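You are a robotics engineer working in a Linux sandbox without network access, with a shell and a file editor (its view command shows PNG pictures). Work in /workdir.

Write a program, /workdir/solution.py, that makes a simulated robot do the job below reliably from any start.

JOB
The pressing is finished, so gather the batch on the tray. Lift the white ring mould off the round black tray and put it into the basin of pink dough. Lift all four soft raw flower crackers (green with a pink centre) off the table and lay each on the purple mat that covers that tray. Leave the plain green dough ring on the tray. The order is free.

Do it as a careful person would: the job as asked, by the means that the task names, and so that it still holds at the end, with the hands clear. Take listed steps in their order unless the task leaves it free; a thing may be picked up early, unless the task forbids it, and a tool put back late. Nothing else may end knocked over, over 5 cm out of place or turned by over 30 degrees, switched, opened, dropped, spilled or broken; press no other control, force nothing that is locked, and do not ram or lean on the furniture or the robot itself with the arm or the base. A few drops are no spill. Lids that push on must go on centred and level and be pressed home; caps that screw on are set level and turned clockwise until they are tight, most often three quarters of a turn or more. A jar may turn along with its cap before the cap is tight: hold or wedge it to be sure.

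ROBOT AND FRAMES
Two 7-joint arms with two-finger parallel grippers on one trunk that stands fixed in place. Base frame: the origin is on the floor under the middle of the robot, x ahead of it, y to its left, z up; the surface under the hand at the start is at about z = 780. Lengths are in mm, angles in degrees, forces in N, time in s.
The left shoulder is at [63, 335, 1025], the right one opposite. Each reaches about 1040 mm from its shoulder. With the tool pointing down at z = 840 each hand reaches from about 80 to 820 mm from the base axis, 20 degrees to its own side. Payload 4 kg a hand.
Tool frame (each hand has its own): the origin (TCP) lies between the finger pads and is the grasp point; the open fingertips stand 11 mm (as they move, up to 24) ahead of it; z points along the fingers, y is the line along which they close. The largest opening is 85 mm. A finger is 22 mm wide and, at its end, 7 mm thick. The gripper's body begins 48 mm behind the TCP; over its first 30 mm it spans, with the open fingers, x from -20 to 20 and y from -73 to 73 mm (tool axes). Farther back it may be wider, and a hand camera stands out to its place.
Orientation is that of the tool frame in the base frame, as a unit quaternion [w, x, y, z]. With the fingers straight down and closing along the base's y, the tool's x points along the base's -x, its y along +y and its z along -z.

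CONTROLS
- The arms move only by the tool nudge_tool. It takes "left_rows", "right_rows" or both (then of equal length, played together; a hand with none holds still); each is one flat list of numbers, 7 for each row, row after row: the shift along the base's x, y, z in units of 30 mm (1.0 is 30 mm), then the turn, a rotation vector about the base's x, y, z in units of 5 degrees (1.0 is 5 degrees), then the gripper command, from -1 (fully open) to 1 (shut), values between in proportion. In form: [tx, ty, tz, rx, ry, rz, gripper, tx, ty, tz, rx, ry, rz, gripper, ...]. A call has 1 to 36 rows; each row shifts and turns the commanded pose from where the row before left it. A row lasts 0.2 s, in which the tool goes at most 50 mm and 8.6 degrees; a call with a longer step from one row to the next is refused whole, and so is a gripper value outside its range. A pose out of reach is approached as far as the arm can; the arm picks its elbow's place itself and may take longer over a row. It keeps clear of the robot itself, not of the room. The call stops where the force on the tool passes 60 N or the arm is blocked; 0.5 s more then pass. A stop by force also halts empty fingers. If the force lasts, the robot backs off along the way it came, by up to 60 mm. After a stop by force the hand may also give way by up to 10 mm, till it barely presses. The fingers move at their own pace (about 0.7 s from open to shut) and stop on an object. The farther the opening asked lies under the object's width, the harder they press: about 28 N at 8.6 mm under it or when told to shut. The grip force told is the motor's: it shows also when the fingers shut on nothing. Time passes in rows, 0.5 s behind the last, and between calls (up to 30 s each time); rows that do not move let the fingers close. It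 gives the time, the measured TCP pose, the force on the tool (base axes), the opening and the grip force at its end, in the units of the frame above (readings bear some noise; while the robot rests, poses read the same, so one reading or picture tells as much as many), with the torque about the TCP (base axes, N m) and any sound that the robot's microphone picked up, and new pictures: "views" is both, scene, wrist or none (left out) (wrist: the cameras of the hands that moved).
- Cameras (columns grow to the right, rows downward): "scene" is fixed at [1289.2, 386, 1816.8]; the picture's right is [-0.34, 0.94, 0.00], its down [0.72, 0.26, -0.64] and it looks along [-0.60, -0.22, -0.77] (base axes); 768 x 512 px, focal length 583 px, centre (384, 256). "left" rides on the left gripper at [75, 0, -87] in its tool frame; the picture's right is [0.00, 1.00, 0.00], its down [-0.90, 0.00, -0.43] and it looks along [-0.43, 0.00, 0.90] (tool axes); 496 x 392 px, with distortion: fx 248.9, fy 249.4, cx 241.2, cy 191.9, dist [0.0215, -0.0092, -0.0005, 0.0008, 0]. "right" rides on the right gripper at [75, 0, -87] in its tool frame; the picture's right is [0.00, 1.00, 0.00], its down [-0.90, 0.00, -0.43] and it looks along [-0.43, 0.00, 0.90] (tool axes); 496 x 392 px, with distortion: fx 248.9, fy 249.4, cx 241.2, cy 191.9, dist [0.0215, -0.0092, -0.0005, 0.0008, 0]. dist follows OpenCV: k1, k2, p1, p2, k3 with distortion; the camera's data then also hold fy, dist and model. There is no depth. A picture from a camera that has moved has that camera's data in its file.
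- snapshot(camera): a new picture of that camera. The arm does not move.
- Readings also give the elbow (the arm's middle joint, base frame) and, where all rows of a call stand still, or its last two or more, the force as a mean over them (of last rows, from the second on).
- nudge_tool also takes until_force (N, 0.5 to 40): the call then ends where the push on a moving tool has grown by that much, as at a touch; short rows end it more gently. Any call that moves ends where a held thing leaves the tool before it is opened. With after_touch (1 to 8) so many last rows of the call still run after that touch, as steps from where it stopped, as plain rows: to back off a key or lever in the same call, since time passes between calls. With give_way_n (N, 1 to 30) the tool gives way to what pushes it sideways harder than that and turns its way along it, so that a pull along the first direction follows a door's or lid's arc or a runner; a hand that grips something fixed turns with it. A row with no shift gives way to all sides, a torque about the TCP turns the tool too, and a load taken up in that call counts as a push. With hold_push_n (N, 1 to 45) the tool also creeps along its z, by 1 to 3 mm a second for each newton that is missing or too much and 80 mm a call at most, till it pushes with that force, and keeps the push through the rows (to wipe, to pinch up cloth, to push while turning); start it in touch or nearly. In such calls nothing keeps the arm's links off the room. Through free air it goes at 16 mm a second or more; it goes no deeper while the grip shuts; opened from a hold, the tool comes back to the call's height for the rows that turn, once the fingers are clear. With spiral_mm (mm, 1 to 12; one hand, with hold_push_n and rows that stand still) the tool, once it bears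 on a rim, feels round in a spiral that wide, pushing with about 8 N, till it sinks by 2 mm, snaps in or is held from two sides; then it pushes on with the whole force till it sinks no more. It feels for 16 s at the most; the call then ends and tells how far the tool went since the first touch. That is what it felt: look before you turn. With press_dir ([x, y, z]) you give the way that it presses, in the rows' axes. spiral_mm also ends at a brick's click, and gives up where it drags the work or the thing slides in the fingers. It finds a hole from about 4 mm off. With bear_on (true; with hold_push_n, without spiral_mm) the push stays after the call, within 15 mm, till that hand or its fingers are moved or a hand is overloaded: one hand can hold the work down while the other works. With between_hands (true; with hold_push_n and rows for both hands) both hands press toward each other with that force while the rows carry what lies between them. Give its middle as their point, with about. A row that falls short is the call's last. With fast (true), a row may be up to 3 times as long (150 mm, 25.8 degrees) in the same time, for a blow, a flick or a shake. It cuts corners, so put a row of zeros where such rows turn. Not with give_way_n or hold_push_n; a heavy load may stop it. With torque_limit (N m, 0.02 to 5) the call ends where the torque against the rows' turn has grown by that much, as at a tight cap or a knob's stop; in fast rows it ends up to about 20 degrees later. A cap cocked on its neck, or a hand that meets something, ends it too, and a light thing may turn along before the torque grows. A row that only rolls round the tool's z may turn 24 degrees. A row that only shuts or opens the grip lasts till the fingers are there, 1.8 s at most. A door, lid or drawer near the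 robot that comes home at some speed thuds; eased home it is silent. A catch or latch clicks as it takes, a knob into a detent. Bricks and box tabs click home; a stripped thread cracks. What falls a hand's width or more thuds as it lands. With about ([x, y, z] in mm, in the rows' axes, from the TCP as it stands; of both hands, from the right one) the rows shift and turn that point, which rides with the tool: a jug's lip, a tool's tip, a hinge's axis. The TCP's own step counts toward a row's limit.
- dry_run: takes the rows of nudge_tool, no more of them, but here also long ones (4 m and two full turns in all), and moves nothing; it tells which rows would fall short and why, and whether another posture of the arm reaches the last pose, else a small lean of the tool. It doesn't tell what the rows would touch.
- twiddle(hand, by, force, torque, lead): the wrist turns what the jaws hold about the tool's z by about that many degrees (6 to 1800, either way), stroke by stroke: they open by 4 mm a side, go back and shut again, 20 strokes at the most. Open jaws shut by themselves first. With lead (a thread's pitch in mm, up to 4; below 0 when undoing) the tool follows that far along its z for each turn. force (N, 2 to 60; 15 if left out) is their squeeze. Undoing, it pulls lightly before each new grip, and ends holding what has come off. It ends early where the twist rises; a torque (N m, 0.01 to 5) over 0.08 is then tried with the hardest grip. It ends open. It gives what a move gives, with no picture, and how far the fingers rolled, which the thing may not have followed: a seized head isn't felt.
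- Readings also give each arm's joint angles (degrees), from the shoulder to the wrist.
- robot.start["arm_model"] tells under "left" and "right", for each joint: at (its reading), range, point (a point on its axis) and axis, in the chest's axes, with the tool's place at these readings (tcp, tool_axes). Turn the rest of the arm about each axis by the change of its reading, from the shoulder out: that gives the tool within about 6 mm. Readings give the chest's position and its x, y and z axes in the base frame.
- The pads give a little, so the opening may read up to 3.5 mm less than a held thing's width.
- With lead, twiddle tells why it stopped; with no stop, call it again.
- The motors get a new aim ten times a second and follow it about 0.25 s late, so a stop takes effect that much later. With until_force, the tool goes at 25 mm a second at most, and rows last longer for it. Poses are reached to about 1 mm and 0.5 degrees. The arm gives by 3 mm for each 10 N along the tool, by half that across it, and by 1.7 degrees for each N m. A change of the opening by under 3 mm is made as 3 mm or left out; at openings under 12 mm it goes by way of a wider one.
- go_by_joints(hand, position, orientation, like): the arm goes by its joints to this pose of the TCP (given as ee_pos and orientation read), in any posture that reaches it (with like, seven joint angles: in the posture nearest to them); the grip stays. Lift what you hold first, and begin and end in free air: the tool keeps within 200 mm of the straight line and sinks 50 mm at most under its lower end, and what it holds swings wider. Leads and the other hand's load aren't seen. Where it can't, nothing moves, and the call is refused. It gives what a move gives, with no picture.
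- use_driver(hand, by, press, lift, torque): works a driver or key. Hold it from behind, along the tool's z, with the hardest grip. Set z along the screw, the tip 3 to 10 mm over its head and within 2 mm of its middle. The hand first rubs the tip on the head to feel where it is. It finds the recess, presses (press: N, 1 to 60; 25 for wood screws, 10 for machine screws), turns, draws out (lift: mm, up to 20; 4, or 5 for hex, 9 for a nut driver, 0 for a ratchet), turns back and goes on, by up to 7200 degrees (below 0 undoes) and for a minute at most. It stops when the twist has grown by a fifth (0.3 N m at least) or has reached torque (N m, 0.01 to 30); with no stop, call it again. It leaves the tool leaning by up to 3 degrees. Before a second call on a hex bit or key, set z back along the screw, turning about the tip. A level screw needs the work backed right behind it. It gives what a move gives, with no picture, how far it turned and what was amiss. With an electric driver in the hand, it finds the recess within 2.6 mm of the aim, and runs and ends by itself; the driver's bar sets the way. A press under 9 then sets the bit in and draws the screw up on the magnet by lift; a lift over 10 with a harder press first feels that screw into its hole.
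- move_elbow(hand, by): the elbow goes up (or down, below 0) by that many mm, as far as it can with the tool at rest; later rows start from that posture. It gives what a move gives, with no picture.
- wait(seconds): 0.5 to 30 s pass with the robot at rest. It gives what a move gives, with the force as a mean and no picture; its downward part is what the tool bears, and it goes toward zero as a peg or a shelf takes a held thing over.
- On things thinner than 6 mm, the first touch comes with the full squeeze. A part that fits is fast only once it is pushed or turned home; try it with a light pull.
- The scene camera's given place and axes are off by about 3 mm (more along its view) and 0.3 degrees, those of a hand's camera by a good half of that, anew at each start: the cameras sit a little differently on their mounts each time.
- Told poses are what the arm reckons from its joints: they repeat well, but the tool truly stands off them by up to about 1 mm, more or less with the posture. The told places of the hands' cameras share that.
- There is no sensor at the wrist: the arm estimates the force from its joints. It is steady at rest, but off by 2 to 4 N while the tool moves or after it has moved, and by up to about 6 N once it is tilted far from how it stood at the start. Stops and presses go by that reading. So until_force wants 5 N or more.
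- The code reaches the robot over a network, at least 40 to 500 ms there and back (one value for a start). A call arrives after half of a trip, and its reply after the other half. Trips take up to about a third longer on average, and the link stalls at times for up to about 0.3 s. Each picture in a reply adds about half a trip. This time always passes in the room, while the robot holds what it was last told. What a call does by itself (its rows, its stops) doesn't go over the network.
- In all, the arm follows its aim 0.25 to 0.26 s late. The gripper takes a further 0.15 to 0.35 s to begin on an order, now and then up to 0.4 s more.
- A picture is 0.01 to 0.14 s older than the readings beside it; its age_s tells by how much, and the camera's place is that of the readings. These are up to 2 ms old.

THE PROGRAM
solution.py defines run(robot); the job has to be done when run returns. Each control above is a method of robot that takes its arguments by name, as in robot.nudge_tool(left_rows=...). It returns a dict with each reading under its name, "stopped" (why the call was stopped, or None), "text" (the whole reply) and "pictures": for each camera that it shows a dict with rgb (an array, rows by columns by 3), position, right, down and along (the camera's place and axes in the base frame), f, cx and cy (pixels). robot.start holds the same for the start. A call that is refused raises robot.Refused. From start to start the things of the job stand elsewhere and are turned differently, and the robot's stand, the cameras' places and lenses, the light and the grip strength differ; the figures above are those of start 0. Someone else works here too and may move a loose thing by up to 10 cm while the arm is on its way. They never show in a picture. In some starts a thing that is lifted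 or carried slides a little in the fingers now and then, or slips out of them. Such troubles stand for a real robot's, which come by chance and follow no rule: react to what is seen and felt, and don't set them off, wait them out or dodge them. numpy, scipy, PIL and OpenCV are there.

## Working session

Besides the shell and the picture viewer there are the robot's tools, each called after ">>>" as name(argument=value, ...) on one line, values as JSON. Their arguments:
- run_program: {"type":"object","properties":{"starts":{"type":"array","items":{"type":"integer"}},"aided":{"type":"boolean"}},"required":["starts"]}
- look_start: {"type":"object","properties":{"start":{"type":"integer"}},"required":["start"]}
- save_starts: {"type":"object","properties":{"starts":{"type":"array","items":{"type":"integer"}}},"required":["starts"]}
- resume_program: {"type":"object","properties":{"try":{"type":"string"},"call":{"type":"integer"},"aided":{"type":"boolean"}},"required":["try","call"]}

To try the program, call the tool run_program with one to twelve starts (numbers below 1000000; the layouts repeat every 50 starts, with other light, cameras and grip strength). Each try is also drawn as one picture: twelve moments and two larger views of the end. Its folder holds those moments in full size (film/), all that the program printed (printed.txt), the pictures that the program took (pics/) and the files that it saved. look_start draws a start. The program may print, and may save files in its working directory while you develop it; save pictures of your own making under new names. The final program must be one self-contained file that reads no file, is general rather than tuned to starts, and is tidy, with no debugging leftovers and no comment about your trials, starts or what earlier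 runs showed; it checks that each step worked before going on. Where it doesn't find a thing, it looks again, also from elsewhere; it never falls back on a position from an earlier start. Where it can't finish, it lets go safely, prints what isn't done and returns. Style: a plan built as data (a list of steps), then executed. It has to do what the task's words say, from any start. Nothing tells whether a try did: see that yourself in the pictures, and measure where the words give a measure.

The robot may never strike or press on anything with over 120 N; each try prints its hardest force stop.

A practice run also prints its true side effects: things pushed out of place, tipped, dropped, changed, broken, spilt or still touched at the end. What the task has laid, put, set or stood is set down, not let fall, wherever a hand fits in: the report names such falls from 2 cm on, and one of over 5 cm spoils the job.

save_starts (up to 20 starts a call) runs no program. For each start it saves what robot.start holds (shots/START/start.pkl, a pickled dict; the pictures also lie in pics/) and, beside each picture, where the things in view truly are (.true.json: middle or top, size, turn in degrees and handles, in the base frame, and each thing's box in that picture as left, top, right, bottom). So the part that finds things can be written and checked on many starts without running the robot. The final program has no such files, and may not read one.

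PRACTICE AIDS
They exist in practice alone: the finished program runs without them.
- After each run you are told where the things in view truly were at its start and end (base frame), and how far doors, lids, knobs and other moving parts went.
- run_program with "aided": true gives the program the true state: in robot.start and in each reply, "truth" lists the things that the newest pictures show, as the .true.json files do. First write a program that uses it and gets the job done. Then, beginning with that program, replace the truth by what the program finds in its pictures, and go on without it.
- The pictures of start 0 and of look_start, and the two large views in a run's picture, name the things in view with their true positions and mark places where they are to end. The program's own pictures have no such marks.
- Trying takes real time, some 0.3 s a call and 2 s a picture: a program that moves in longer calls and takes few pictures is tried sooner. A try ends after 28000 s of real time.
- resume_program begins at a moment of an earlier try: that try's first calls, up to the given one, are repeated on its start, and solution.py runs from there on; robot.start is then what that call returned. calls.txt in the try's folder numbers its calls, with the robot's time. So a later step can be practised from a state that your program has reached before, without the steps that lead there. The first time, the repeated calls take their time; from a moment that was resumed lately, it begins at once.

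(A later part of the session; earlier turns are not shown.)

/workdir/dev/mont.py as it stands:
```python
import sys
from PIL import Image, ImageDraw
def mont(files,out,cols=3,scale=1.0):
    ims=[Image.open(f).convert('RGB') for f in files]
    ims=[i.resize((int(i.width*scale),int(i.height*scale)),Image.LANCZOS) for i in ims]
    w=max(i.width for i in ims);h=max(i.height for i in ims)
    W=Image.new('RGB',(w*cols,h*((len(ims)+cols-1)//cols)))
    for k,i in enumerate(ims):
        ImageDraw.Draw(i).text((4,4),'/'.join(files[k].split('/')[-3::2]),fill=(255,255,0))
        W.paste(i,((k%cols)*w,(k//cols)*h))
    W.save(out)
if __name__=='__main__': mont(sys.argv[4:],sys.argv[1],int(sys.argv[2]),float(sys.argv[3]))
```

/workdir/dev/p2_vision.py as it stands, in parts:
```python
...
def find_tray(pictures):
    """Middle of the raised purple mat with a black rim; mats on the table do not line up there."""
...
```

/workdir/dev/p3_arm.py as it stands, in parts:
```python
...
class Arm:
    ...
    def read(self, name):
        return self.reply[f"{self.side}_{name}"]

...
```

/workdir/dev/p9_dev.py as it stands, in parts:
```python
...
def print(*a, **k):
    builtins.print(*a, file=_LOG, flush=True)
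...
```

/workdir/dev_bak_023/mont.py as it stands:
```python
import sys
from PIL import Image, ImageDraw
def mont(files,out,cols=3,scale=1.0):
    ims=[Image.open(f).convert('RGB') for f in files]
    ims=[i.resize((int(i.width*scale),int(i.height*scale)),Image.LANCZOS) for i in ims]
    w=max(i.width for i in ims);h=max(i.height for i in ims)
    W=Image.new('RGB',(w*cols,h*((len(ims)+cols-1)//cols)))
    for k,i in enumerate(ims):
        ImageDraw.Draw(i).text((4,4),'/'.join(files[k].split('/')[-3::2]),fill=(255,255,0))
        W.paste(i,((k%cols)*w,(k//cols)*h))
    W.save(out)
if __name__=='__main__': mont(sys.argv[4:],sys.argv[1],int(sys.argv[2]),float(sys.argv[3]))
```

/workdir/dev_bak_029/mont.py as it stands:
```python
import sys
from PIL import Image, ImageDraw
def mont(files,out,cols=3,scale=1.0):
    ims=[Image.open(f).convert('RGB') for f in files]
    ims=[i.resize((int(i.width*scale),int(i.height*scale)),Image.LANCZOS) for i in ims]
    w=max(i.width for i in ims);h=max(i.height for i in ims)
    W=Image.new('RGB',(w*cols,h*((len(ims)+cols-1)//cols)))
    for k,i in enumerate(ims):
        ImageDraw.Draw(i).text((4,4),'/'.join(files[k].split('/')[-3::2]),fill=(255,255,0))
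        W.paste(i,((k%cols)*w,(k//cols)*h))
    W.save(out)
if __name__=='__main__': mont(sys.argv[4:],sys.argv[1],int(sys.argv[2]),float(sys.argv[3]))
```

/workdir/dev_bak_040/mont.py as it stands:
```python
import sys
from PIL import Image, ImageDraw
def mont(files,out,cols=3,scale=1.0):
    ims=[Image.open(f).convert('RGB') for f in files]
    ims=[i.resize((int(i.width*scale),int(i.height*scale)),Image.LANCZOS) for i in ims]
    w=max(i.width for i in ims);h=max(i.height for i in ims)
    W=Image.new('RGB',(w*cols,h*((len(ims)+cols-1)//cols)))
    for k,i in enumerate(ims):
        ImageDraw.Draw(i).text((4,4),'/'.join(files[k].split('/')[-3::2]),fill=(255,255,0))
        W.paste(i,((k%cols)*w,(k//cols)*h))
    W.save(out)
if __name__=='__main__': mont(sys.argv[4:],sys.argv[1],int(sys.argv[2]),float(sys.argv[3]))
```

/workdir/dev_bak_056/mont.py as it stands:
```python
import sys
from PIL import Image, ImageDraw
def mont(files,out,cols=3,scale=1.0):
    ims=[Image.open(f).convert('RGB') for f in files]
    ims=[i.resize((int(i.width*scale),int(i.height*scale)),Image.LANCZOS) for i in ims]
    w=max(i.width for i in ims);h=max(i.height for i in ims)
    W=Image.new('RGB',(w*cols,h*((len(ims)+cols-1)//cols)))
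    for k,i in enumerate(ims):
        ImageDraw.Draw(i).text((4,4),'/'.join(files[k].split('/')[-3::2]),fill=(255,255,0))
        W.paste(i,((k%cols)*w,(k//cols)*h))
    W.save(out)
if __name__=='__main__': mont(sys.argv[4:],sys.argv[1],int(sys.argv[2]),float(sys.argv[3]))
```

```bash
cd /workdir && cat dev/p2_vision.py; cat dev/p9_dev.py dev/p8_cfg.py dev/p8_bench.py dev/p8_exp.py dev/rep2.sh; ls runs | tail -5; ls runs/062* | head -40
```

```text
# ---------------------------------------------------------------- pictures

def norm(v):
    return float(np.linalg.norm(v))


def heading(angle):
    """Unit vectors in the table's plane at these angles from the base's x."""
    return np.stack([np.cos(np.radians(angle)), np.sin(np.radians(angle))], -1)


def bearing(v):
    return float(np.degrees(np.arctan2(v[1], v[0])))


def project(picture, points):
    """Column and row of base-frame points in a picture (NaN where they are far out of view)."""
    d = np.asarray(points, float) - picture["position"]
    depth = d @ picture["along"]
    depth = np.where(depth < 1, np.nan, depth)
    x, y = d @ picture["right"] / depth, d @ picture["down"] / depth
    if picture.get("dist") is not None:
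        k1, k2, p1, p2, k3 = picture["dist"]
        r2 = x * x + y * y
        r2 = np.where(r2 > 3, np.nan, r2)
        gain = 1 + k1 * r2 + k2 * r2 ** 2 + k3 * r2 ** 3
        x, y = (x * gain + 2 * p1 * x * y + p2 * (r2 + 2 * x * x),
                y * gain + p1 * (r2 + 2 * y * y) + 2 * p2 * x * y)
    return np.stack([picture["cx"] + picture["f"] * x,
                     picture["cy"] + picture.get("fy", picture["f"]) * y], -1)


class TopView:
    """A picture redrawn as a square map of the level plane at height z, `cell` mm to a pixel."""

    def __init__(self, picture, centre, half, z, cell, blur=0.0):
        count = int(2 * half / cell) | 1
        axis = (np.arange(count) - count // 2) * cell
        self.cell = cell
        self.xy = np.stack(np.meshgrid(centre[0] + axis, centre[1] + axis, indexing="ij"), -1)
        pixels = project(picture, np.dstack([self.xy, np.full((count, count), z)]))
        u, v = np.nan_to_num(pixels, nan=-9.0).astype(np.float32).transpose(2, 0, 1)
        rows, columns = picture["rgb"].shape[:2]
        self.seen = (u >= 0) & (u <= columns - 1) & (v >= 0) & (v <= rows - 1)
        self.behind_fingers = (np.abs(u - picture["cx"]) > 0.31 * picture["f"]) & (v - picture["cy"] > 0.1 * picture["f"])
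        rgb = cv2.remap(np.asarray(picture["rgb"], np.float32), u, v, cv2.INTER_LINEAR)
        if blur:
            rgb = cv2.GaussianBlur(rgb, (0, 0), blur / cell)
        self.r, self.g, self.b = rgb.transpose(2, 0, 1)

    @property
    def green(self):
        return (self.g - self.r > 0.15 * (self.g + 10)) & (self.g - self.b > 0.3 * (self.g + 10))

    @property
    def pink(self):
        return np.minimum(self.r, self.b) - self.g > 0.2 * (np.maximum(self.r, self.b) + 10)

    @property
    def teal(self):
        return (self.g - self.r > 0.2 * (self.g + 10)) & (self.b > self.r) & (self.b < 1.1 * self.g)

    @property
    def wood(self):
        return (self.r - self.b > 0.2 * (self.r + 10)) & (self.g > self.b)

    @property
    def dark(self):
        return np.maximum(np.maximum(self.r, self.g), self.b) < 75

    def share(self, mask, inner, outer):
        """For a ring around each pixel, the part of it that is seen to lie in the mask."""
        reach = int(outer / self.cell) + 1
        radius = np.hypot(*np.mgrid[-reach:reach + 1, -reach:reach + 1]) * self.cell
        kernel = ((radius >= inner) & (radius <= outer)).astype(np.float32)
        return cv2.filter2D((mask * self.seen).astype(np.float32), -1, kernel / kernel.sum(),
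                            borderType=cv2.BORDER_CONSTANT)

    def sample(self, values, points):
        index = (np.asarray(points) - self.xy[0, 0]) / self.cell
        return ndimage.map_coordinates(np.asarray(values, np.float32),
                                       [index[..., 0], index[..., 1]], order=1)

    def within(self, centre, radius):
        return np.linalg.norm(self.xy - centre, axis=-1) < radius

    def best(self, score):
        index = np.unravel_index(np.argmax(score), score.shape)
        return self.xy[index].copy(), float(score[index])


def find_tray(pictures):
    """Middle of the raised purple mat with a black rim; mats on the table do not line up there."""
    total = seen = dough = 0
    for picture in pictures:
        view = TopView(picture, WORK_CENTRE, WORK_HALF, MAT_Z, 4)
        mat = view.r - view.g > 0.15 * (view.r + 10)
        rim = MAT_RADIUS + 4, TRAY_RADIUS
        total += (view.share(view.pink | view.green, 0, MAT_RADIUS - 20) * 0.5
                  + view.share(mat, MAT_RADIUS - 14, MAT_RADIUS - 2) - view.share(mat, *rim)
                  + view.share(view.dark, *rim) * 0.5)
        seen += view.share(view.seen, *rim)
        dough += view.share(view.green, 0, MAT_RADIUS - 10)
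    centre, score = view.best(total / np.maximum(seen, 0.8) * (dough > 0.02))
    return centre if score > 0.85 else None


def find_basin(picture):
    """Middle of the green basin that holds pink dough."""
    view = TopView(picture, WORK_CENTRE, WORK_HALF, TABLE_Z + BASIN_HEIGHT, 4)
    rim = (view.share(view.teal, BASIN_RADIUS - 16, BASIN_RADIUS - 2)
           - view.share(view.teal, BASIN_RADIUS + 2, BASIN_RADIUS + 16))
    seen = view.share(view.seen, BASIN_RADIUS - 16, BASIN_RADIUS + 16)
    dough = view.share(view.pink * 1.0 - view.green, 0, BASIN_RADIUS - 10)
    centre, score = view.best(rim / np.maximum(seen, 0.6) * (dough > 0.03))
    return centre if score > 0.3 else None


def find_bare_floor(picture, basin):
    """The place on the basin's floor that is farthest from the dough, the paddle and the wall."""
    view = TopView(picture, basin, FLOOR_RADIUS + 10, TABLE_Z + FLOOR_HEIGHT + 10, 2, blur=2)
    taken = ndimage.binary_opening(view.pink | view.wood, iterations=6) | ~view.seen
    return view.best(ndimage.distance_transform_edt(~taken & view.within(basin, FLOOR_RADIUS)))[0]


def find_mould(picture, centre, half, z, cell=1.5):
    """Where a thin white circle of the mould's size fits best at height z, within `half` of the centre, and how well."""
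    view = TopView(picture, centre, half + MOULD_RADIUS + 10, z, cell, blur=0.7)
    light = np.log(view.g + 25)

    def shifted(image, by):
        matrix = np.array([[1, 0, -by[1] / cell], [0, 1, -by[0] / cell]], np.float32)
        return cv2.warpAffine(image, matrix, light.shape[::-1])

    usable = ndimage.binary_erosion(view.seen, iterations=int(8 / cell))
    usable &= ~ndimage.binary_dilation(view.green | view.teal, iterations=2)
    total, spokes = 0, heading(np.arange(0, 180, 7.5))
    for spoke in spokes:
        beside = [np.minimum(shifted(light, 3 * way * spoke), shifted(light, 6 * way * spoke)) for way in (-1, 1)]
        ridge = (np.clip((light - np.maximum(*beside)) / 0.18, 0, 1) * usable).astype(np.float32)
        total += shifted(ridge, MOULD_RADIUS * spoke) + shifted(ridge, -MOULD_RADIUS * spoke)
    return view.best(total / (2 * len(spokes)) * view.within(centre, half))


def white_loop_in(picture, basin):
    """Whether a white loop, flat or leaning, lies inside the basin's rim."""
    view = TopView(picture, basin, BASIN_RADIUS, TABLE_Z + BASIN_HEIGHT, 1.0, blur=0.7)
    inside = view.within(basin, BASIN_RADIUS - 20) & view.seen
    least, most = np.min([view.r, view.g, view.b], 0), np.max([view.r, view.g, view.b], 0)
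    white = inside & (least > 0.75 * most) & (least > 1.25 * np.median(view.g[inside & view.teal]))
    loop = ndimage.binary_dilation(white, iterations=8)
    return 300 < np.sum(ndimage.binary_fill_holes(loop) & ~loop) < 3500


def mat_change(before, after, mould):
    """The part of the bare mat round the mould that differs between two pictures from one place."""
    old, new = [TopView(picture, mould, 150, MAT_Z, 1.0, blur=0.5) for picture in (before, after)]
    bare = ndimage.binary_erosion(ndimage.binary_closing(old.pink & new.pink, iterations=3) & old.seen, iterations=6)
    eye = after["position"]
    for height in (0, 20, 40, 60):
        bare &= np.linalg.norm(old.xy + (eye[:2] - old.xy) * height / (eye[2] - MAT_Z) - mould, axis=-1) > MOULD_RADIUS + 8
    bare &= old.within(mould, 150)
    if not bare.any():
        return 0.0
    change = np.log((new.r + new.b + 60) / (old.r + old.b + 60))
    change = np.minimum(np.abs(change - np.median(change[bare])), 0.2)
    return float(np.mean(cv2.GaussianBlur(change, (0, 0), 3)[bare] > 0.06))


def dough_shift(before, after, near, z):
    """Area over which green dough has come or gone between two pictures of an open hand's camera."""
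    old, new = [TopView(picture, near, 90, z, 1.0, blur=1.0) for picture in (before, after)]
    bare = [view.seen & ~view.green & (view.pink | ~view.dark & ~view.behind_fingers) for view in (old, new)]
    changed = old.green & bare[1] | new.green & bare[0]
    return float(ndimage.binary_opening(changed, iterations=2).sum())


def find_rounds(picture, centre, half, z, least=0.65):
    """Middles of the cracker-sized green rounds in a picture, taken to lie at height z; the best fit comes first."""
    view = TopView(picture, centre, half, z, 2, blur=2)
    green, filled, found = view.green, view.share(view.pink | view.green, 0, 22), []
    while True:
        middle, score = view.best(view.share(green, 28, 41) + 0.2 * filled - 0.7 * view.share(green, 51, 58))
        if score < least:
            return found
        found.append(middle)
        green &= ~view.within(middle, CRACKER_RADIUS + 6)


class Outline(namedtuple("Outline", "middle edge")):
    """A cracker's middle and points round its edge."""

    def span(self, yaw):
        """The width that jaws at this yaw meet, and the point midway between those two edges."""
        reach = self.edge - self.middle
        across = reach[np.abs(reach @ heading(yaw)) <= FINGER_WIDTH / 2 + 1] @ heading(yaw + 90)
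        low, high = across.min(initial=0.0), across.max(initial=0.0)
        low, high = (low if low < -20 else -high), (high if high > 20 else -low)
        return high - low, self.middle + heading(yaw + 90) * (high + low) / 2


def find_outline(picture, near, z):
    """The outline, at height z, of the green round that lies within 35 mm of `near`."""
    view = TopView(picture, near, 105, z, 0.75, blur=0.75)
    green = ndimage.binary_closing(view.green, iterations=2)
    middle, score = view.best((view.share(green, 28, 41) - 0.5 * view.share(green, 51, 58)) * view.within(near, 35))
    if score < 0.5:
        return None
    body = green | view.within(middle, 31)
    body = ndimage.binary_closing(body | ndimage.binary_fill_holes(body) & (view.pink | view.dark), iterations=3)
    spokes, radii = heading(np.arange(0, 360, 5.0)), np.arange(15, 62, 0.5)
    for _ in range(3):
        outside = view.sample(body, middle + spokes[:, None] * radii[:, None]) < 0.5
        radius = radii[np.argmax(outside, 1)] - 0.25
        free = outside.any(1)
        free &= free.any() and np.abs(radius - np.median(radius[free])) < 9
        if free.mean() < 0.4:
            return None
        edge = (middle + spokes * radius[:, None])[free]
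        radius = np.where(free, radius, np.median(radius[free]))
        middle = middle + 2 * np.mean(spokes * radius[:, None], 0)
    return Outline(middle, edge)


import builtins, random
_LOG = open("log.txt", "w")
np.set_printoptions(precision=1, suppress=True)
def print(*a, **k):
    builtins.print(*a, file=_LOG, flush=True)
def _fmt(x):
    if isinstance(x, tuple): return "(" + " ".join(map(_fmt, x)) + ")"
    return "%.2f" % x if isinstance(x, float) else str(x)
def _note(self, tag, *more):
    arm = max((self.left, self.right), key=lambda a: a.reply["time_s"])
    truth = arm.reply.get("truth", [])
    if tag in ("pressed", "drawn") and "truth" in self.robot.start: truth = self.robot.snapshot(camera="right").get("truth", [])
    m = arm.measured()
    s = "  %-8s t %.0f " % (tag, arm.reply["time_s"]) + " ".join(map(_fmt, more))
    def tr(name): return [t for t in truth if t["name"] == name]
    if tag == "tray":
        s += " %s laid %d on %s" % (self.tray, len(self.laid), np.round(np.array(self.on_tray) - self.tray).tolist())
        if tr("round footed tray"): s += " | err %s" % (self.tray - tr("round footed tray")[0]["centre"][:2])
    elif tag == "basin":
        s += " %s spot %s in %s" % (self.basin, self.spot - self.basin, self.mould_in_basin)
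        if tr("ring mould"): s += " | mould %s" % tr("ring mould")[0]["centre"]
    elif tag in ("mould", "mould?", "touch", "width", "over", "area"):
        if tag == "area": s += " mats %s" % sorted(x["top_z"] for x in tr("net mat") if x["centre"][2] > 800)
        if tr("ring mould"): s += " | mould %s" % tr("ring mould")[0]["centre"]
    elif tag != "felt":
        s += " ; w %.1f gf %.1f Fz %.1f tipz %.1f" % (arm.read("width"), arm.read("gripper_force"), arm.read("wrist_force")[2], m.z)
        T = tr("raw flower cracker")
        if T:
            t = min(T, key=lambda t: norm(np.array(t["centre"]) - np.array(m[:3]))); d = np.array(t["centre"][:2]) - m.xy
            s += " | z %.0f top %.0f rel %.1f d %.0f %.0f" % (t["centre"][2], t["top_z"], t["centre"][2] - m.z, d @ heading(m.yaw), d @ heading(m.yaw + 90)) + " r %.0f" % norm(np.array(t["centre"][:2]) - self.tray)
    print(s)
Job.note = _note

def config(layout, name):
    return {}


_MOULDS = {0:(484,21),1:(341,-15),2:(581,23),3:(394,-36),4:(244,35),5:(579,37),6:(540,-31),7:(331,29),8:(378,-79),9:(399,-71),10:(437,-82),11:(448,57),12:(458,11),13:(339,-122),14:(447,-8),15:(360,-49),16:(449,-6),17:(510,9),18:(299,-42),19:(372,-21)}
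_take = Job.take_cracker
_DEFAULTS = {}
def _take2(self, xy, *a):
    m = [t for t in self.robot.start["truth"] if t["name"] == "ring mould"][0]["centre"][:2]
    layout = min(_MOULDS, key=lambda k: norm(np.subtract(_MOULDS[k], m)))
    homes = dict(A=(-97, -343), B=(-88, -457), C=(36, -314), D=(51, -457))
    name = min(homes, key=lambda k: norm(self.tray + homes[k] - xy))
    fresh = name not in getattr(self, "_done", "") and norm(self.tray + homes[name] - xy) < 20
    self._done = getattr(self, "_done", "") + name
    globals().update(_DEFAULTS)
    cfg = config(layout, name) if fresh else {}
    for k in cfg: _DEFAULTS.setdefault(k, globals()[k])
    globals().update(cfg)
    print("  PUSH", name if fresh else name.lower(), cfg)
    return _take(self, xy, *a)
Job.take_cracker = _take2


def start(robot):
    job = Job(robot); arm = job.right
    arm.pose = arm.pose.but(yaw=arm.pose.yaw % 360, opening=float(np.clip(round(arm.read("width")), 0, 85)))
    if arm.pose.opening > 83: arm.pose = arm.pose.but(opening=OPEN)
    if arm.pose.yaw < 95: arm.pose = arm.pose.but(yaw=arm.pose.yaw + 360)
    job.tray = arm.pose.xy.copy()
    arm.pose = arm.measured() if arm.pose.opening == OPEN else arm.pose.but(opening=56.0); arm.pose = arm.measured()
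    arm.go(arm.pose, look=True); job.note("start")
    return job, arm
for d in runs/$1_*; do echo "== $d"; grep -v "^  jaws\|^  down\|^  open\|^  pressed\|^  drawn\|^  level\|^  strip\|^  raised\|^  tray \|^  felt\|emulated slip\|^  mould\|^  width\|^  area\|^  over\|^  touch\|^  basin" $d/log.txt | cut -c1-170 | sed 's/\.0//g; s/Setback before//; s/lies on the mat//; s/; w.*|//; s/EMULATED drop at \[[^]]*\]/DROP/; s/, 78[45]\]/]/g' | uniq -c | cut -c6-; done
062_start363
062_start365
062_start367
062_start368
062_start404
runs/062_start350:
calls.txt
film
film.png
log.txt
pics
printed.txt
solution.py

runs/062_start352:
calls.txt
film
film.png
log.txt
pics
printed.txt
solution.py

runs/062_start354:
calls.txt
film
film.png
log.txt
pics
printed.txt
solution.py

runs/062_start357:
calls.txt
film
film.png
log.txt
pics
printed.txt
solution.py

runs/062_start358:
calls.txt
film
film.png
```

```bash
cd /workdir && cat runs/062_start404/log.txt | cut -c1-190; grep -n "" runs/062_start404/calls.txt | sed -n 25,50p | cut -c1-220; grep -h "touch" runs/0[56]*/log.txt | cut -c1-120 | tail -70
```

```text
  basin    t 17  [686. 496.] spot [62. 46.] in False | mould [244.0, 35.0, 842.0]
  tray     t 22  [354.  56.] laid 0 on [[-8.0, 126.0]] | err [ 5. -2.]
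  mould?   t 22 ([244.5  32. ] 1.00 836.00) ([208.5  33.5] 0.39 780.00) | mould [244.0, 35.0, 842.0]
  mould    t 25 [246.5  31. ] 0.99 | mould [244.0, 35.0, 842.0]
  mould    t 28 [245.5  31. ] 0.73 | mould [244.0, 35.0, 842.0]
  width    t 36 4.00 | mould [245.0, 31.0, 843.0]
  width    t 38 4.00 | mould [245.0, 31.0, 878.0]
  area     t 38 0.01 mats [833.0, 834.0, 835.0] | mould [245.0, 31.0, 878.0]
  width    t 42 4.00 | mould [685.0, 495.0, 996.0]
  over     t 42 12.00 [682. 492.] [682. 488.] | mould [685.0, 495.0, 996.0]
  width    t 45 4.00 | mould [747.0, 541.0, 854.0]
  touch    t 48 829.43 [-1.6, -1.4, 0.1] 4.00 | mould [747.0, 541.0, 828.0]
  basin    t 55  [682. 496.] spot [62. 46.] in True | mould [748.0, 539.0, 793.0]
  PUSH C {}
  felt     t 72 1 780.01 True -0.40 89.66 110.00 [  27. -316.]
  level    t 74  ; w 85.2 gf 0.0 Fz 2.0 tipz 780.1 | z 785 top 792 rel 4.9 d 2 -2 r 314
  jaws     t 78 1.00 1.00 0.91 ; w 55.2 gf 2.2 Fz 1.5 tipz 780.1 | z 788 top 800 rel 7.9 d 2 -3 r 313
  jaws     t 80 1.00 0.99 0.90 ; w 54.8 gf 1.1 Fz -0.4 tipz 861.3 | z 870 top 882 rel 8.7 d 1 -3 r 314
  jaws     t 83 1.00 0.99 0.88 ; w 54.8 gf 0.9 Fz -2.5 tipz 860.2 | z 868 top 880 rel 7.8 d 1 -3 r 88
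  down     t 85  ; w 54.8 gf 0.5 Fz -0.4 tipz 846.2 | z 854 top 866 rel 7.8 d 2 -3 r 88
  open     t 87  ; w 84.8 gf 0.0 Fz -0.5 tipz 837.5 | z 842 top 850 rel 4.5 d 2 6 r 95
  raised   t 89 24 1211.00 0.00 1.00 ; w 84.8 gf 0.0 Fz -2.8 tipz 859.7 | z 850 top 865 rel -9.7 d 2 6 r 95
  strip    t 89 1 0 ; w 84.8 gf 0.0 Fz -2.8 tipz 859.7 | z 850 top 865 rel -9.7 d 2 6 r 95
  pressed  t 95  ; w 33.6 gf 0.3 Fz 4.2 tipz 845.2 | z 840 top 847 rel -5.2 d 1 -21 r 94
  drawn    t 99  ; w 85.6 gf 0.9 Fz 3.1 tipz 854.3 | z 840 top 847 rel -14.3 d 1 -45 r 93
  raised   t 101 24 0.00 0.06 0.00 ; w 85.2 gf 0.0 Fz 0.1 tipz 859.4 | z 841 top 848 rel -18.4 d 3 -47 r 93
  raised   t 103 48 0.00 0.51 0.00 ; w 85.2 gf 0.1 Fz -2.7 tipz 883.6 | z 841 top 848 rel -42.6 d 3 -47 r 93
  tray     t 107  [354.  56.] laid 1 on [[-8.0, 128.0], [-90.0, 42.0]] | err [ 5. -2.]
  PUSH D {}
  felt     t 121 1 779.81 True 0.30 86.18 110.00 [  49. -455.]
  level    t 124  ; w 85.2 gf 0.4 Fz 3.2 tipz 779.9 | z 784 top 793 rel 4.1 d 2 6 r 458
  jaws     t 127 1.00 0.82 0.76 ; w 52.8 gf 3.7 Fz 2.6 tipz 780.3 | z 794 top 810 rel 13.7 d 2 1 r 456
  jaws     t 129 1.00 0.81 0.72 ; w 52.0 gf 0.6 Fz -0.6 tipz 860.9 | z 875 top 891 rel 14.1 d 2 1 r 456
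  jaws     t 133 0.99 0.80 0.71 ; w 52.0 gf 0.7 Fz -1.8 tipz 860.6 | z 875 top 891 rel 14.4 d 1 -0 r 90
  down     t 135  ; w 52.0 gf 0.4 Fz -1.0 tipz 846.2 | z 860 top 877 rel 13.8 d 1 -1 r 90
  open     t 138  ; w 85.2 gf 0.1 Fz 1.2 tipz 837.6 | z 843 top 854 rel 5.4 d 2 8 r 81
  raised   t 139 24 663.00 0.00 0.99 ; w 85.2 gf 0.1 Fz -1.5 tipz 860.0 | z 851 top 864 rel -9.0 d 1 7 r 82
  strip    t 139 1 0 ; w 85.2 gf 0.1 Fz -1.5 tipz 860.0 | z 851 top 864 rel -9.0 d 1 7 r 82
  pressed  t 145  ; w 34.4 gf 0.2 Fz 3.5 tipz 846.1 | z 842 top 849 rel -4.1 d 1 -19 r 83
  drawn    t 149  ; w 86.0 gf 1.4 Fz 3.7 tipz 854.4 | z 840 top 848 rel -14.4 d 1 -43 r 83
  raised   t 152 24 0.00 0.02 0.00 ; w 85.2 gf 0.0 Fz -1.4 tipz 859.8 | z 840 top 848 rel -19.8 d 2 -44 r 83
  raised   t 153 48 0.00 0.39 0.00 ; w 85.2 gf 0.1 Fz -1.6 tipz 883.9 | z 840 top 848 rel -43.9 d 1 -44 r 83
  tray     t 157  [354.  56.] laid 2 on [[-8.0, 128.0], [-90.0, 42.0], [72.0, 42.0]] | err [ 5. -2.]
  PUSH A {}
  push     t 171 781.14 [ 249.5 -276.6] ; w 0.0 gf 25.4 Fz 0.5 tipz 781.1 | z 784 top 792 rel 2.9 d -10 -64 r 356
  pushed   t 177  ; w 0.0 gf 25.1 Fz -0.4 tipz 809.7 | z 784 top 793 rel -25.7 d -3 -61 r 315
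  felt     t 186 -1 780.12 True 0.60 84.69 110.00 [ -31. -311.]
  level    t 188  ; w 85.2 gf 0.2 Fz 4.0 tipz 779.8 | z 784 top 793 rel 4.2 d -2 -9 r 315
  jaws     t 191 1.00 0.98 0.98 ; w 59.2 gf 0.5 Fz -0.7 tipz 779.1 | z 790 top 802 rel 10.9 d -3 -1 r 319
  jaws     t 194 0.89 0.99 0.98 ; w 54.8 gf 0.8 Fz -2.7 tipz 861.2 | z 874 top 887 rel 12.8 d -3 -1 r 319
  jaws     t 196 0.91 0.98 0.97 ; w 54.8 gf 0.4 Fz -0.8 tipz 860.6 | z 873 top 887 rel 12.4 d -4 -2 r 94
  down     t 198  ; w 54.8 gf 0.4 Fz -0.5 tipz 846.5 | z 859 top 873 rel 12.5 d -4 -2 r 94
  open     t 200  ; w 84.8 gf 0.0 Fz -0.1 tipz 838.2 | z 841 top 851 rel 2.8 d -3 -10 r 97
  raised   t 202 24 670.00 1.00 0.00 ; w 84.8 gf 0.0 Fz -0.1 tipz 860.0 | z 850 top 862 rel -10.0 d -4 -12 r 98
  strip    t 202 -1 0 ; w 84.8 gf 0.0 Fz -0.1 tipz 860.0 | z 850 top 862 rel -10.0 d -4 -12 r 98
  pressed  t 208  ; w 34.8 gf 0.6 Fz 3.1 tipz 845.7 | z 842 top 848 rel -3.7 d -3 17 r 96
  drawn    t 212  ; w 85.6 gf 0.0 Fz 0.6 tipz 852.8 | z 844 top 863 rel -8.8 d -2 28 r 101
  raised   t 214 24 1083.00 0.24 0.50 ; w 85.2 gf 0.1 Fz -0.7 tipz 859.1 | z 844 top 861 rel -15.1 d -3 20 r 106
  strip    t 214 1 0 ; w 85.2 gf 0.1 Fz -0.7 tipz 859.1 | z 844 top 861 rel -15.1 d -3 20 r 106
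  pressed  t 220  ; w 33.6 gf 0.2 Fz 3.1 tipz 845.5 | z 841 top 849 rel -4.5 d -4 13 r 98
  drawn    t 224  ; w 84.8 gf 0.1 Fz 1.5 tipz 852.3 | z 841 top 847 rel -11.3 d -4 -4 r 95
  raised   t 226 24 147.00 0.85 0.00 ; w 84.8 gf 0.0 Fz -1.6 tipz 859.6 | z 846 top 861 rel -13.6 d -4 -5 r 95
  raised   t 228 48 1822.00 0.62 0.00 ; w 85.2 gf 0.1 Fz -1.5 tipz 884.3 | z 858 top 885 rel -26.3 d -7 -8 r 99
  strip    t 228 -1 0 ; w 85.2 gf 0.1 Fz -1.5 tipz 884.3 | z 858 top 885 rel -26.3 d -7 -8 r 99
  pressed  t 236  ; w 34.4 gf 1.5 Fz 2.2 tipz 843.9 | z 841 top 849 rel -2.9 d -10 31 r 99
  drawn    t 239  ; w 85.6 gf 0.0 Fz 0.3 tipz 852.4 | z 844 top 866 rel -8.4 d -13 46 r 104
  raised   t 242 24 3059.00 0.30 0.63 ; w 86.0 gf 0.0 Fz -0.8 tipz 860.0 | z 845 top 865 rel -15.0 d -12 28 r 110
  strip    t 242 1 0 ; w 86.0 gf 0.0 Fz -0.8 tipz 860.0 | z 845 top 865 rel -15.0 d -12 28 r 110
  pressed  t 248  ; w 34.8 gf 0.5 Fz 1.9 tipz 844.8 | z 841 top 847 rel -3.8 d -11 27 r 100
  drawn    t 251  ; w 85.2 gf 0.9 Fz 1.4 tipz 852.2 | z 842 top 849 rel -10.2 d -14 11 r 102
  raised   t 253 24 377.00 0.29 0.53 ; w 85.2 gf 0.0 Fz 0.8 tipz 860.4 | z 844 top 864 rel -16.4 d -17 8 r 105
  raised   t 255 48 4510.00 0.45 0.00 ; w 84.8 gf 0.1 Fz -1.1 tipz 883.8 | z 852 top 887 rel -31.8 d -20 -10 r 112
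  strip    t 255 -1 0 ; w 84.8 gf 0.1 Fz -1.1 tipz 883.8 | z 852 top 887 rel -31.8 d -20 -10 r 112
  pressed  t 262  ; w 34.8 gf 0.1 Fz 1.9 tipz 844.7 | z 841 top 850 rel -3.7 d -21 16 r 113
  drawn    t 266  ; w 85.2 gf 0.6 Fz 2.0 tipz 853.1 | z 842 top 852 rel -11.1 d -22 41 r 114
  raised   t 268 24 0.00 0.00 0.65 ; w 85.2 gf 0.1 Fz 0.9 tipz 859.3 | z 842 top 853 rel -17.3 d -22 41 r 114
  raised   t 270 48 13.00 0.00 0.26 ; w 85.2 gf 0.1 Fz -1.4 tipz 883.8 | z 842 top 854 rel -41.8 d -22 41 r 114
  tray     t 273  [330.  60.] laid 2 on [[90.0, -90.0], [14.0, 120.0], [-80.0, 46.0], [80.0, 22.0]] | err [-19.   2.]
  PUSH b {}
  push     t 287 781.03 [ 271.8 -395.2] ; w 0.0 gf 23.0 Fz 0.2 tipz 781.0 | z 784 top 793 rel 3.0 d 2 54 r 464
  pushed   t 292  ; w 0.0 gf 23.2 Fz 0.1 tipz 809.8 | z 784 top 793 rel -25.8 d 7 53 r 479
  felt     t 303 -1 780.22 True 1.10 87.83 110.00 [  -5. -480.]
  level    t 306  ; w 85.2 gf 0.5 Fz 2.7 tipz 779.7 | z 784 top 793 rel 4.3 d 5 6 r 479
  jaws     t 308 1.00 0.65 0.84 ; w 54.4 gf 1.8 Fz 2.1 tipz 780.2 | z 787 top 801 rel 6.8 d 4 4 r 479
  jaws     t 310 1.00 0.63 0.86 ; w 54.0 gf 1.0 Fz -0.1 tipz 860.9 | z 868 top 882 rel 7.1 d 4 5 r 480
  jaws     t 314 0.97 0.59 0.81 ; w 54.0 gf 1.1 Fz -0.3 tipz 860.1 | z 867 top 881 rel 6.9 d 4 4 r 12
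  down     t 316  ; w 54.0 gf 0.9 Fz -0.5 tipz 846.3 | z 853 top 867 rel 6.7 d 5 4 r 13
  open     t 318  ; w 85.2 gf 0.1 Fz 0.3 tipz 838.0 | z 841 top 851 rel 3.0 d 4 -4 r 9
  raised   t 320 24 644.00 1.00 0.00 ; w 85.2 gf 0.0 Fz -1.3 tipz 859.4 | z 847 top 864 rel -12.4 d 4 -5 r 9
  strip    t 320 -1 0 ; w 85.2 gf 0.0 Fz -1.3 tipz 859.4 | z 847 top 864 rel -12.4 d 4 -5 r 9
  pressed  t 326  ; w 34.4 gf 0.1 Fz 4.3 tipz 845.7 | z 840 top 847 rel -5.7 d 4 22 r 9
  drawn    t 330  ; w 86.0 gf 1.3 Fz 4.1 tipz 853.1 | z 840 top 847 rel -13.1 d 4 45 r 9
  raised   t 332 24 0.00 0.92 0.11 ; w 85.2 gf 0.0 Fz -2.5 tipz 859.4 | z 840 top 848 rel -19.4 d 4 46 r 9
  raised   t 334 48 0.00 0.42 0.86 ; w 85.2 gf 0.0 Fz -3.3 tipz 884.4 | z 840 top 848 rel -44.4 d 4 47 r 9
  tray     t 337  [330.  60.] laid 3 on [[90.0, -90.0], [12.0, 120.0], [80.0, 22.0], [-80.0, 46.0], [0.0, 10.0]] | err [-19.   2.]
  PUSH c {}
  felt     t 356 1 835.80 True 1.20 97.50 140.00 [ 93. -86.]
  level    t 359  ; w 85.2 gf 0.1 Fz -1.1 tipz 836.1 | z 842 top 854 rel 5.9 d -8 3 r 133
  jaws     t 361 1.00 0.75 1.00 ; w 54.8 gf 2.2 Fz -0.1 tipz 836.3 | z 843 top 856 rel 6.7 d -8 -2 r 132
  jaws     t 363 0.91 0.80 0.99 ; w 54.4 gf 0.0 Fz 1.0 tipz 861.0 | z 860 top 883 rel -1.0 d -7 -3 r 131
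  jaws     t 365 0.87 0.85 1.00 ; w 54.4 gf 0.5 Fz -2.0 tipz 860.5 | z 858 top 883 rel -2.5 d -6 -4 r 92
  down     t 367  ; w 54.4 gf 0.9 Fz -1.5 tipz 846.7 | z 846 top 870 rel -0.7 d -6 -4 r 92
  open     t 369  ; w 85.2 gf 0.1 Fz -1.9 tipz 838.5 | z 843 top 859 rel 4.5 d -6 -6 r 91
  raised   t 371 24 0.00 0.62 0.00 ; w 85.2 gf 0.1 Fz -1.8 tipz 859.9 | z 843 top 857 rel -16.9 d -6 -6 r 91
  raised   t 373 48 0.00 0.46 0.00 ; w 85.2 gf 0.0 Fz -1.0 tipz 883.6 | z 843 top 857 rel -40.6 d -6 -5 r 91
  tray     t 376  [330.  60.] laid 4 on [[12.0, 120.0], [0.0, -88.0], [80.0, 22.0], [-78.0, 46.0], [0.0, 10.0]] | err [-19.   2.]
25:25 58.0 s go_by_joints
26:26 58.3 s snapshot
27:27 59.1 s dry_run
28:28 61.1 s nudge_tool
29:29 62.0 s dry_run
30:30 64.3 s nudge_tool
31:31 64.8 s dry_run
32:32 68.3 s nudge_tool
33:33 69.7 s nudge_tool
34:34 71.5 s nudge_tool
35:35 74.3 s nudge_tool
36:36 77.5 s nudge_tool
37:37 80.0 s nudge_tool
38:38 83.2 s nudge_tool
39:39 85.1 s nudge_tool
40:40 87.3 s nudge_tool
41:41 89.1 s nudge_tool
42:42 95.2 s nudge_tool
43:43 95.5 s snapshot
44:44 98.9 s nudge_tool
45:45 99.4 s snapshot
46:46 101.0 s nudge_tool
47:47 102.8 s nudge_tool
48:48 103.3 s dry_run
49:49 106.9 s nudge_tool
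50:50 107.5 s dry_run
  touch    t 153 836.02 | mould [847.0, 493.0, 793.0]
  touch    t 164 837.78 | mould [847.0, 493.0, 793.0]
  touch    t 174 835.72 | mould [847.0, 493.0, 793.0]
  touch    t 185 838.11 | mould [847.0, 493.0, 793.0]
  touch    t 156 835.72 | mould [848.0, 493.0, 793.0]
  touch    t 167 837.57 | mould [848.0, 493.0, 793.0]
  touch    t 177 836.12 | mould [848.0, 493.0, 793.0]
  touch    t 188 837.57 | mould [848.0, 493.0, 793.0]
  touch    t 58 799.77 [-0.3, -1.1, 1.5] 3.20 | mould [843.0, 548.0, 796.0]
  touch    t 46 798.56 [-0.4, -1.6, 1.8] 4.40 | mould [848.0, 542.0, 799.0]
  touch    t 46 795.24 [0.7, 0.1, 1.6] 4.30 | mould [796.0, 497.0, 795.0]
  touch    t 51 802.55 [-0.1, -1.8, -1.6] 3.30 | mould [793.0, 492.0, 800.0]
  touch    t 68 799.07 [1.0, 0.2, 1.3] 5.00 | mould [847.0, 493.0, 799.0]
  touch    t 46 795.25 [0.4, -0.7, 0.8] 4.40 | mould [793.0, 544.0, 794.0]
  touch    t 54 795.95 [-1.2, 0.1, 1.2] 4.80 | mould [794.0, 494.0, 794.0]
  touch    t 58 795.25 [0.0, -1.0, -0.1] 4.50 | mould [794.0, 547.0, 794.0]
  touch    t 52 879.74 [0.3, 1.2, -3.3] 0.00 | mould [583.0, 28.0, 845.0]
  touch    t 115 797.08 [1.1, 0.4, 0.7] 4.70 | mould [848.0, 544.0, 799.0]
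  touch    t 55 799.47 [0.6, 0.3, 0.3] 4.80 | mould [846.0, 495.0, 800.0]
  touch    t 53 794.74 [0.0, 0.7, 1.0] 4.40 | mould [793.0, 494.0, 794.0]
  touch    t 57 796.66 [0.8, 0.2, 0.5] 4.40 | mould [844.0, 441.0, 796.0]
  touch    t 48 798.28 [-0.6, 1.7, -0.4] 5.30 | mould [797.0, 445.0, 799.0]
  touch    t 46 795.54 [-0.3, -1.7, 2.8] 4.90 | mould [796.0, 495.0, 794.0]
  touch    t 52 794.74 [-0.1, 0.2, 0.3] 4.30 | mould [793.0, 491.0, 795.0]
  touch    t 64 798.47 [-1.7, 1.6, -2.1] 4.30 | mould [845.0, 541.0, 800.0]
  touch    t 46 801.45 [-0.8, -0.8, 1.3] 2.70 | mould [845.0, 543.0, 794.0]
  touch    t 46 797.18 [-1.5, -4.3, -1.6] 3.90 | mould [848.0, 543.0, 798.0]
  touch    t 66 799.36 [-0.5, 1.3, 2.1] 5.30 | mould [843.0, 545.0, 800.0]
  touch    t 54 795.93 [-2.0, 1.5, 1.5] 4.50 | mould [796.0, 495.0, 794.0]
  touch    t 58 798.67 [0.9, -1.9, 0.7] 4.80 | mould [841.0, 494.0, 798.0]
  touch    t 58 798.86 [1.3, -0.4, 0.1] 4.80 | mould [848.0, 494.0, 802.0]
  touch    t 64 799.87 [-1.2, -1.6, 0.3] 4.30 | mould [845.0, 545.0, 800.0]
  touch    t 36 880.45 [1.1, 0.4, -1.6] 0.00 | mould [245.0, 27.0, 845.0]
  touch    t 96 793.43 [1.0, -0.7, 1.0] 4.80 | mould [745.0, 543.0, 794.0]
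  touch    t 46 801.16 [0.7, -0.2, 0.5] 3.30 | mould [788.0, 546.0, 799.0]
  touch    t 50 795.43 [-1.6, -0.5, 0.9] 4.30 | mould [797.0, 494.0, 794.0]
  touch    t 50 800.08 [-1.0, -0.3, 0.1] 3.10 | mould [842.0, 443.0, 797.0]
  touch    t 68 793.34 [0.1, -0.9, 0.7] 4.80 | mould [797.0, 550.0, 793.0]
  touch    t 46 801.13 [0.7, 0.4, 1.4] 4.80 | mould [797.0, 443.0, 800.0]
  touch    t 57 794.85 [-1.4, 1.4, -0.3] 4.80 | mould [798.0, 490.0, 794.0]
  touch    t 65 795.95 [0.7, -1.0, 1.7] 4.40 | mould [796.0, 542.0, 794.0]
  touch    t 47 795.36 [-0.6, -0.1, 1.2] 4.30 | mould [798.0, 493.0, 795.0]
  touch    t 48 829.43 [-1.6, -1.4, 0.1] 4.00 | mould [747.0, 541.0, 828.0]
```

```bash
cd /workdir && ls runs/062_start404/pics | grep png | tr '\n' ' '; echo; grep -h "  tray " runs/06[012]*/log.txt | sed 's/.*err//' | sort | uniq -c | sort -k1nr | head -40; sed -n 1,3p runs/062_start404/calls.txt; cat runs/062_start404/printed.txt | head -20
```

```text
000_left.png 000_right.png 000_scene.png 005_scene.png 006_left.png 007_scene.png 009_left.png 011_left.png 014_left.png 015_left.png 020_left.png 023_scene.png 031_left.png 033_scene.png 035_right.png 037_right.png 040_right.png 045_right.png 047_right.png 048_right.png 051_right.png 052_right.png 056_right.png 057_right.png 058_right.png 059_right.png 061_right.png 063_right.png 066_right.png 068_right.png 071_right.png 076_right.png 077_right.png 079_right.png 081_right.png 083_right.png 086_right.png 087_right.png 088_right.png 089_right.png 090_right.png 093_right.png 095_right.png 098_right.png 105_right.png 108_right.png 112_right.png 114_right.png 115_right.png 117_right.png 118_right.png 121_right.png 122_right.png 123_right.png 124_right.png 127_right.png 128_right.png 129_right.png 130_right.png 132_right.png 134_right.png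 135_right.png 137_right.png 138_right.png 140_right.png 141_right.png 142_right.png 143_right.png 145_right.png 147_right.png 148_right.png 149_right.png 150_right.png 152_right.png 154_right.png 156_right.png 158_right.png 165_right.png 167_right.png 172_right.png 173_right.png 174_right.png 176_right.png 178_right.png 180_right.png 181_right.png 182_right.png 183_right.png 184_right.png 186_right.png 189_right.png 191_right.png 193_right.png 195_right.png 197_right.png 202_right.png 203_right.png 204_right.png 206_right.png 207_right.png 208_right.png 210_right.png 
     24  [ 1. -2.]
     15  [-1. -2.]
     15  [1. 2.]
     10  [-1.  0.]
     10  [1. 0.]
      8  [3. 0.]
      5  [ 3. -4.]
      5  [-1.  2.]
      5  [-1. -6.]
      5  [-13.  -4.]
      5  [-3.  0.]
      5  [-3.  2.]
      5  [-5.  0.]
      5  [-5.  4.]
      3  [ 5. -2.]
      3  [-19.   2.]
1 7.0 s go_by_joints
2 14.4 s go_by_joints
3 14.7 s snapshot
```

View /workdir/runs/062_start404/film.png

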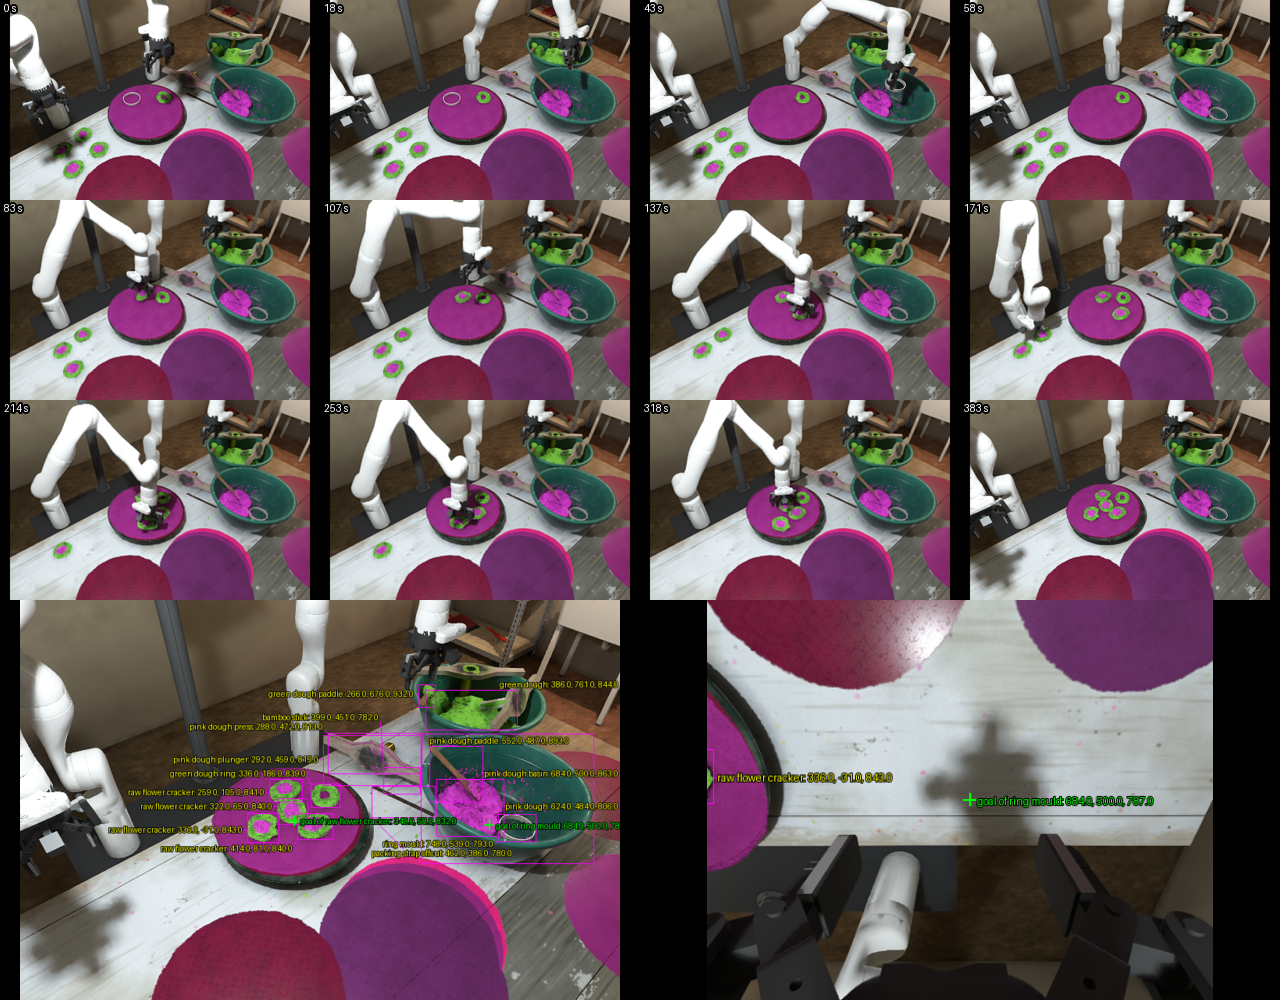

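```bash
cd /workdir && cat > /tmp/t1.py <<'P'
import json,sys,numpy as np
from PIL import Image
exec(open('/workdir/dev/p1_head.py').read()); exec(open('/workdir/dev/p2_vision.py').read())
def load(p):
    j=json.load(open(p[:-4]+'.json')); d={k:(np.array(v) if isinstance(v,list) else v) for k,v in j.items()}
    d['rgb']=np.array(Image.open(p).convert('RGB')); return d
if __name__=='__main__':
  for n in ('035','061','093','154','156','186'):
    p='/workdir/runs/062_start404/pics/%s_right.png'%n
    pic=load(p); print(n, pic.keys() if n=='035' else '', np.round(pic['position']), find_tray([pic]))
P
python3 /tmp/t1.py; python3 dev/mont.py v/a.png 2 1 runs/062_start404/pics/{093,154}_right.png
```

```text
035 dict_keys(['position', 'right', 'down', 'along', 'f', 'cx', 'cy', 'fy', 'dist', 'model', 'age_s', 'rgb']) [ 434. -315. 1179.] None
061  [239.  12. 982.] None
093  [ 478.   77. 1179.] [350.  60.]
154  [ 478.   76. 1178.] [330.  60.]
156  [ 382. -318. 1178.] None
186  [ 452.   81. 1179.] [330.  60.]
```

View /workdir/v/a.png

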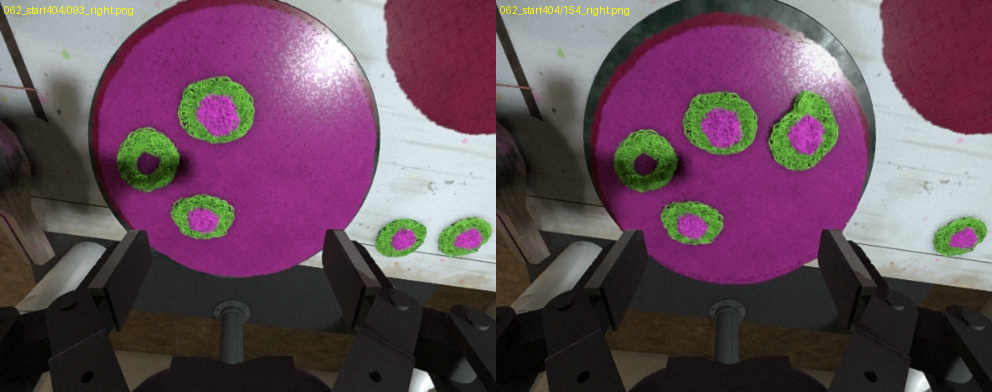

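```bash
cd /workdir && python3 dev/mont.py v/a.png 5 0.62 runs/062_start404/pics/{118,121,122,123,124,127,128,129,130,132,134,135,137,138,140,141,142,143,145,147}_right.png
```

```text
(no output)
```

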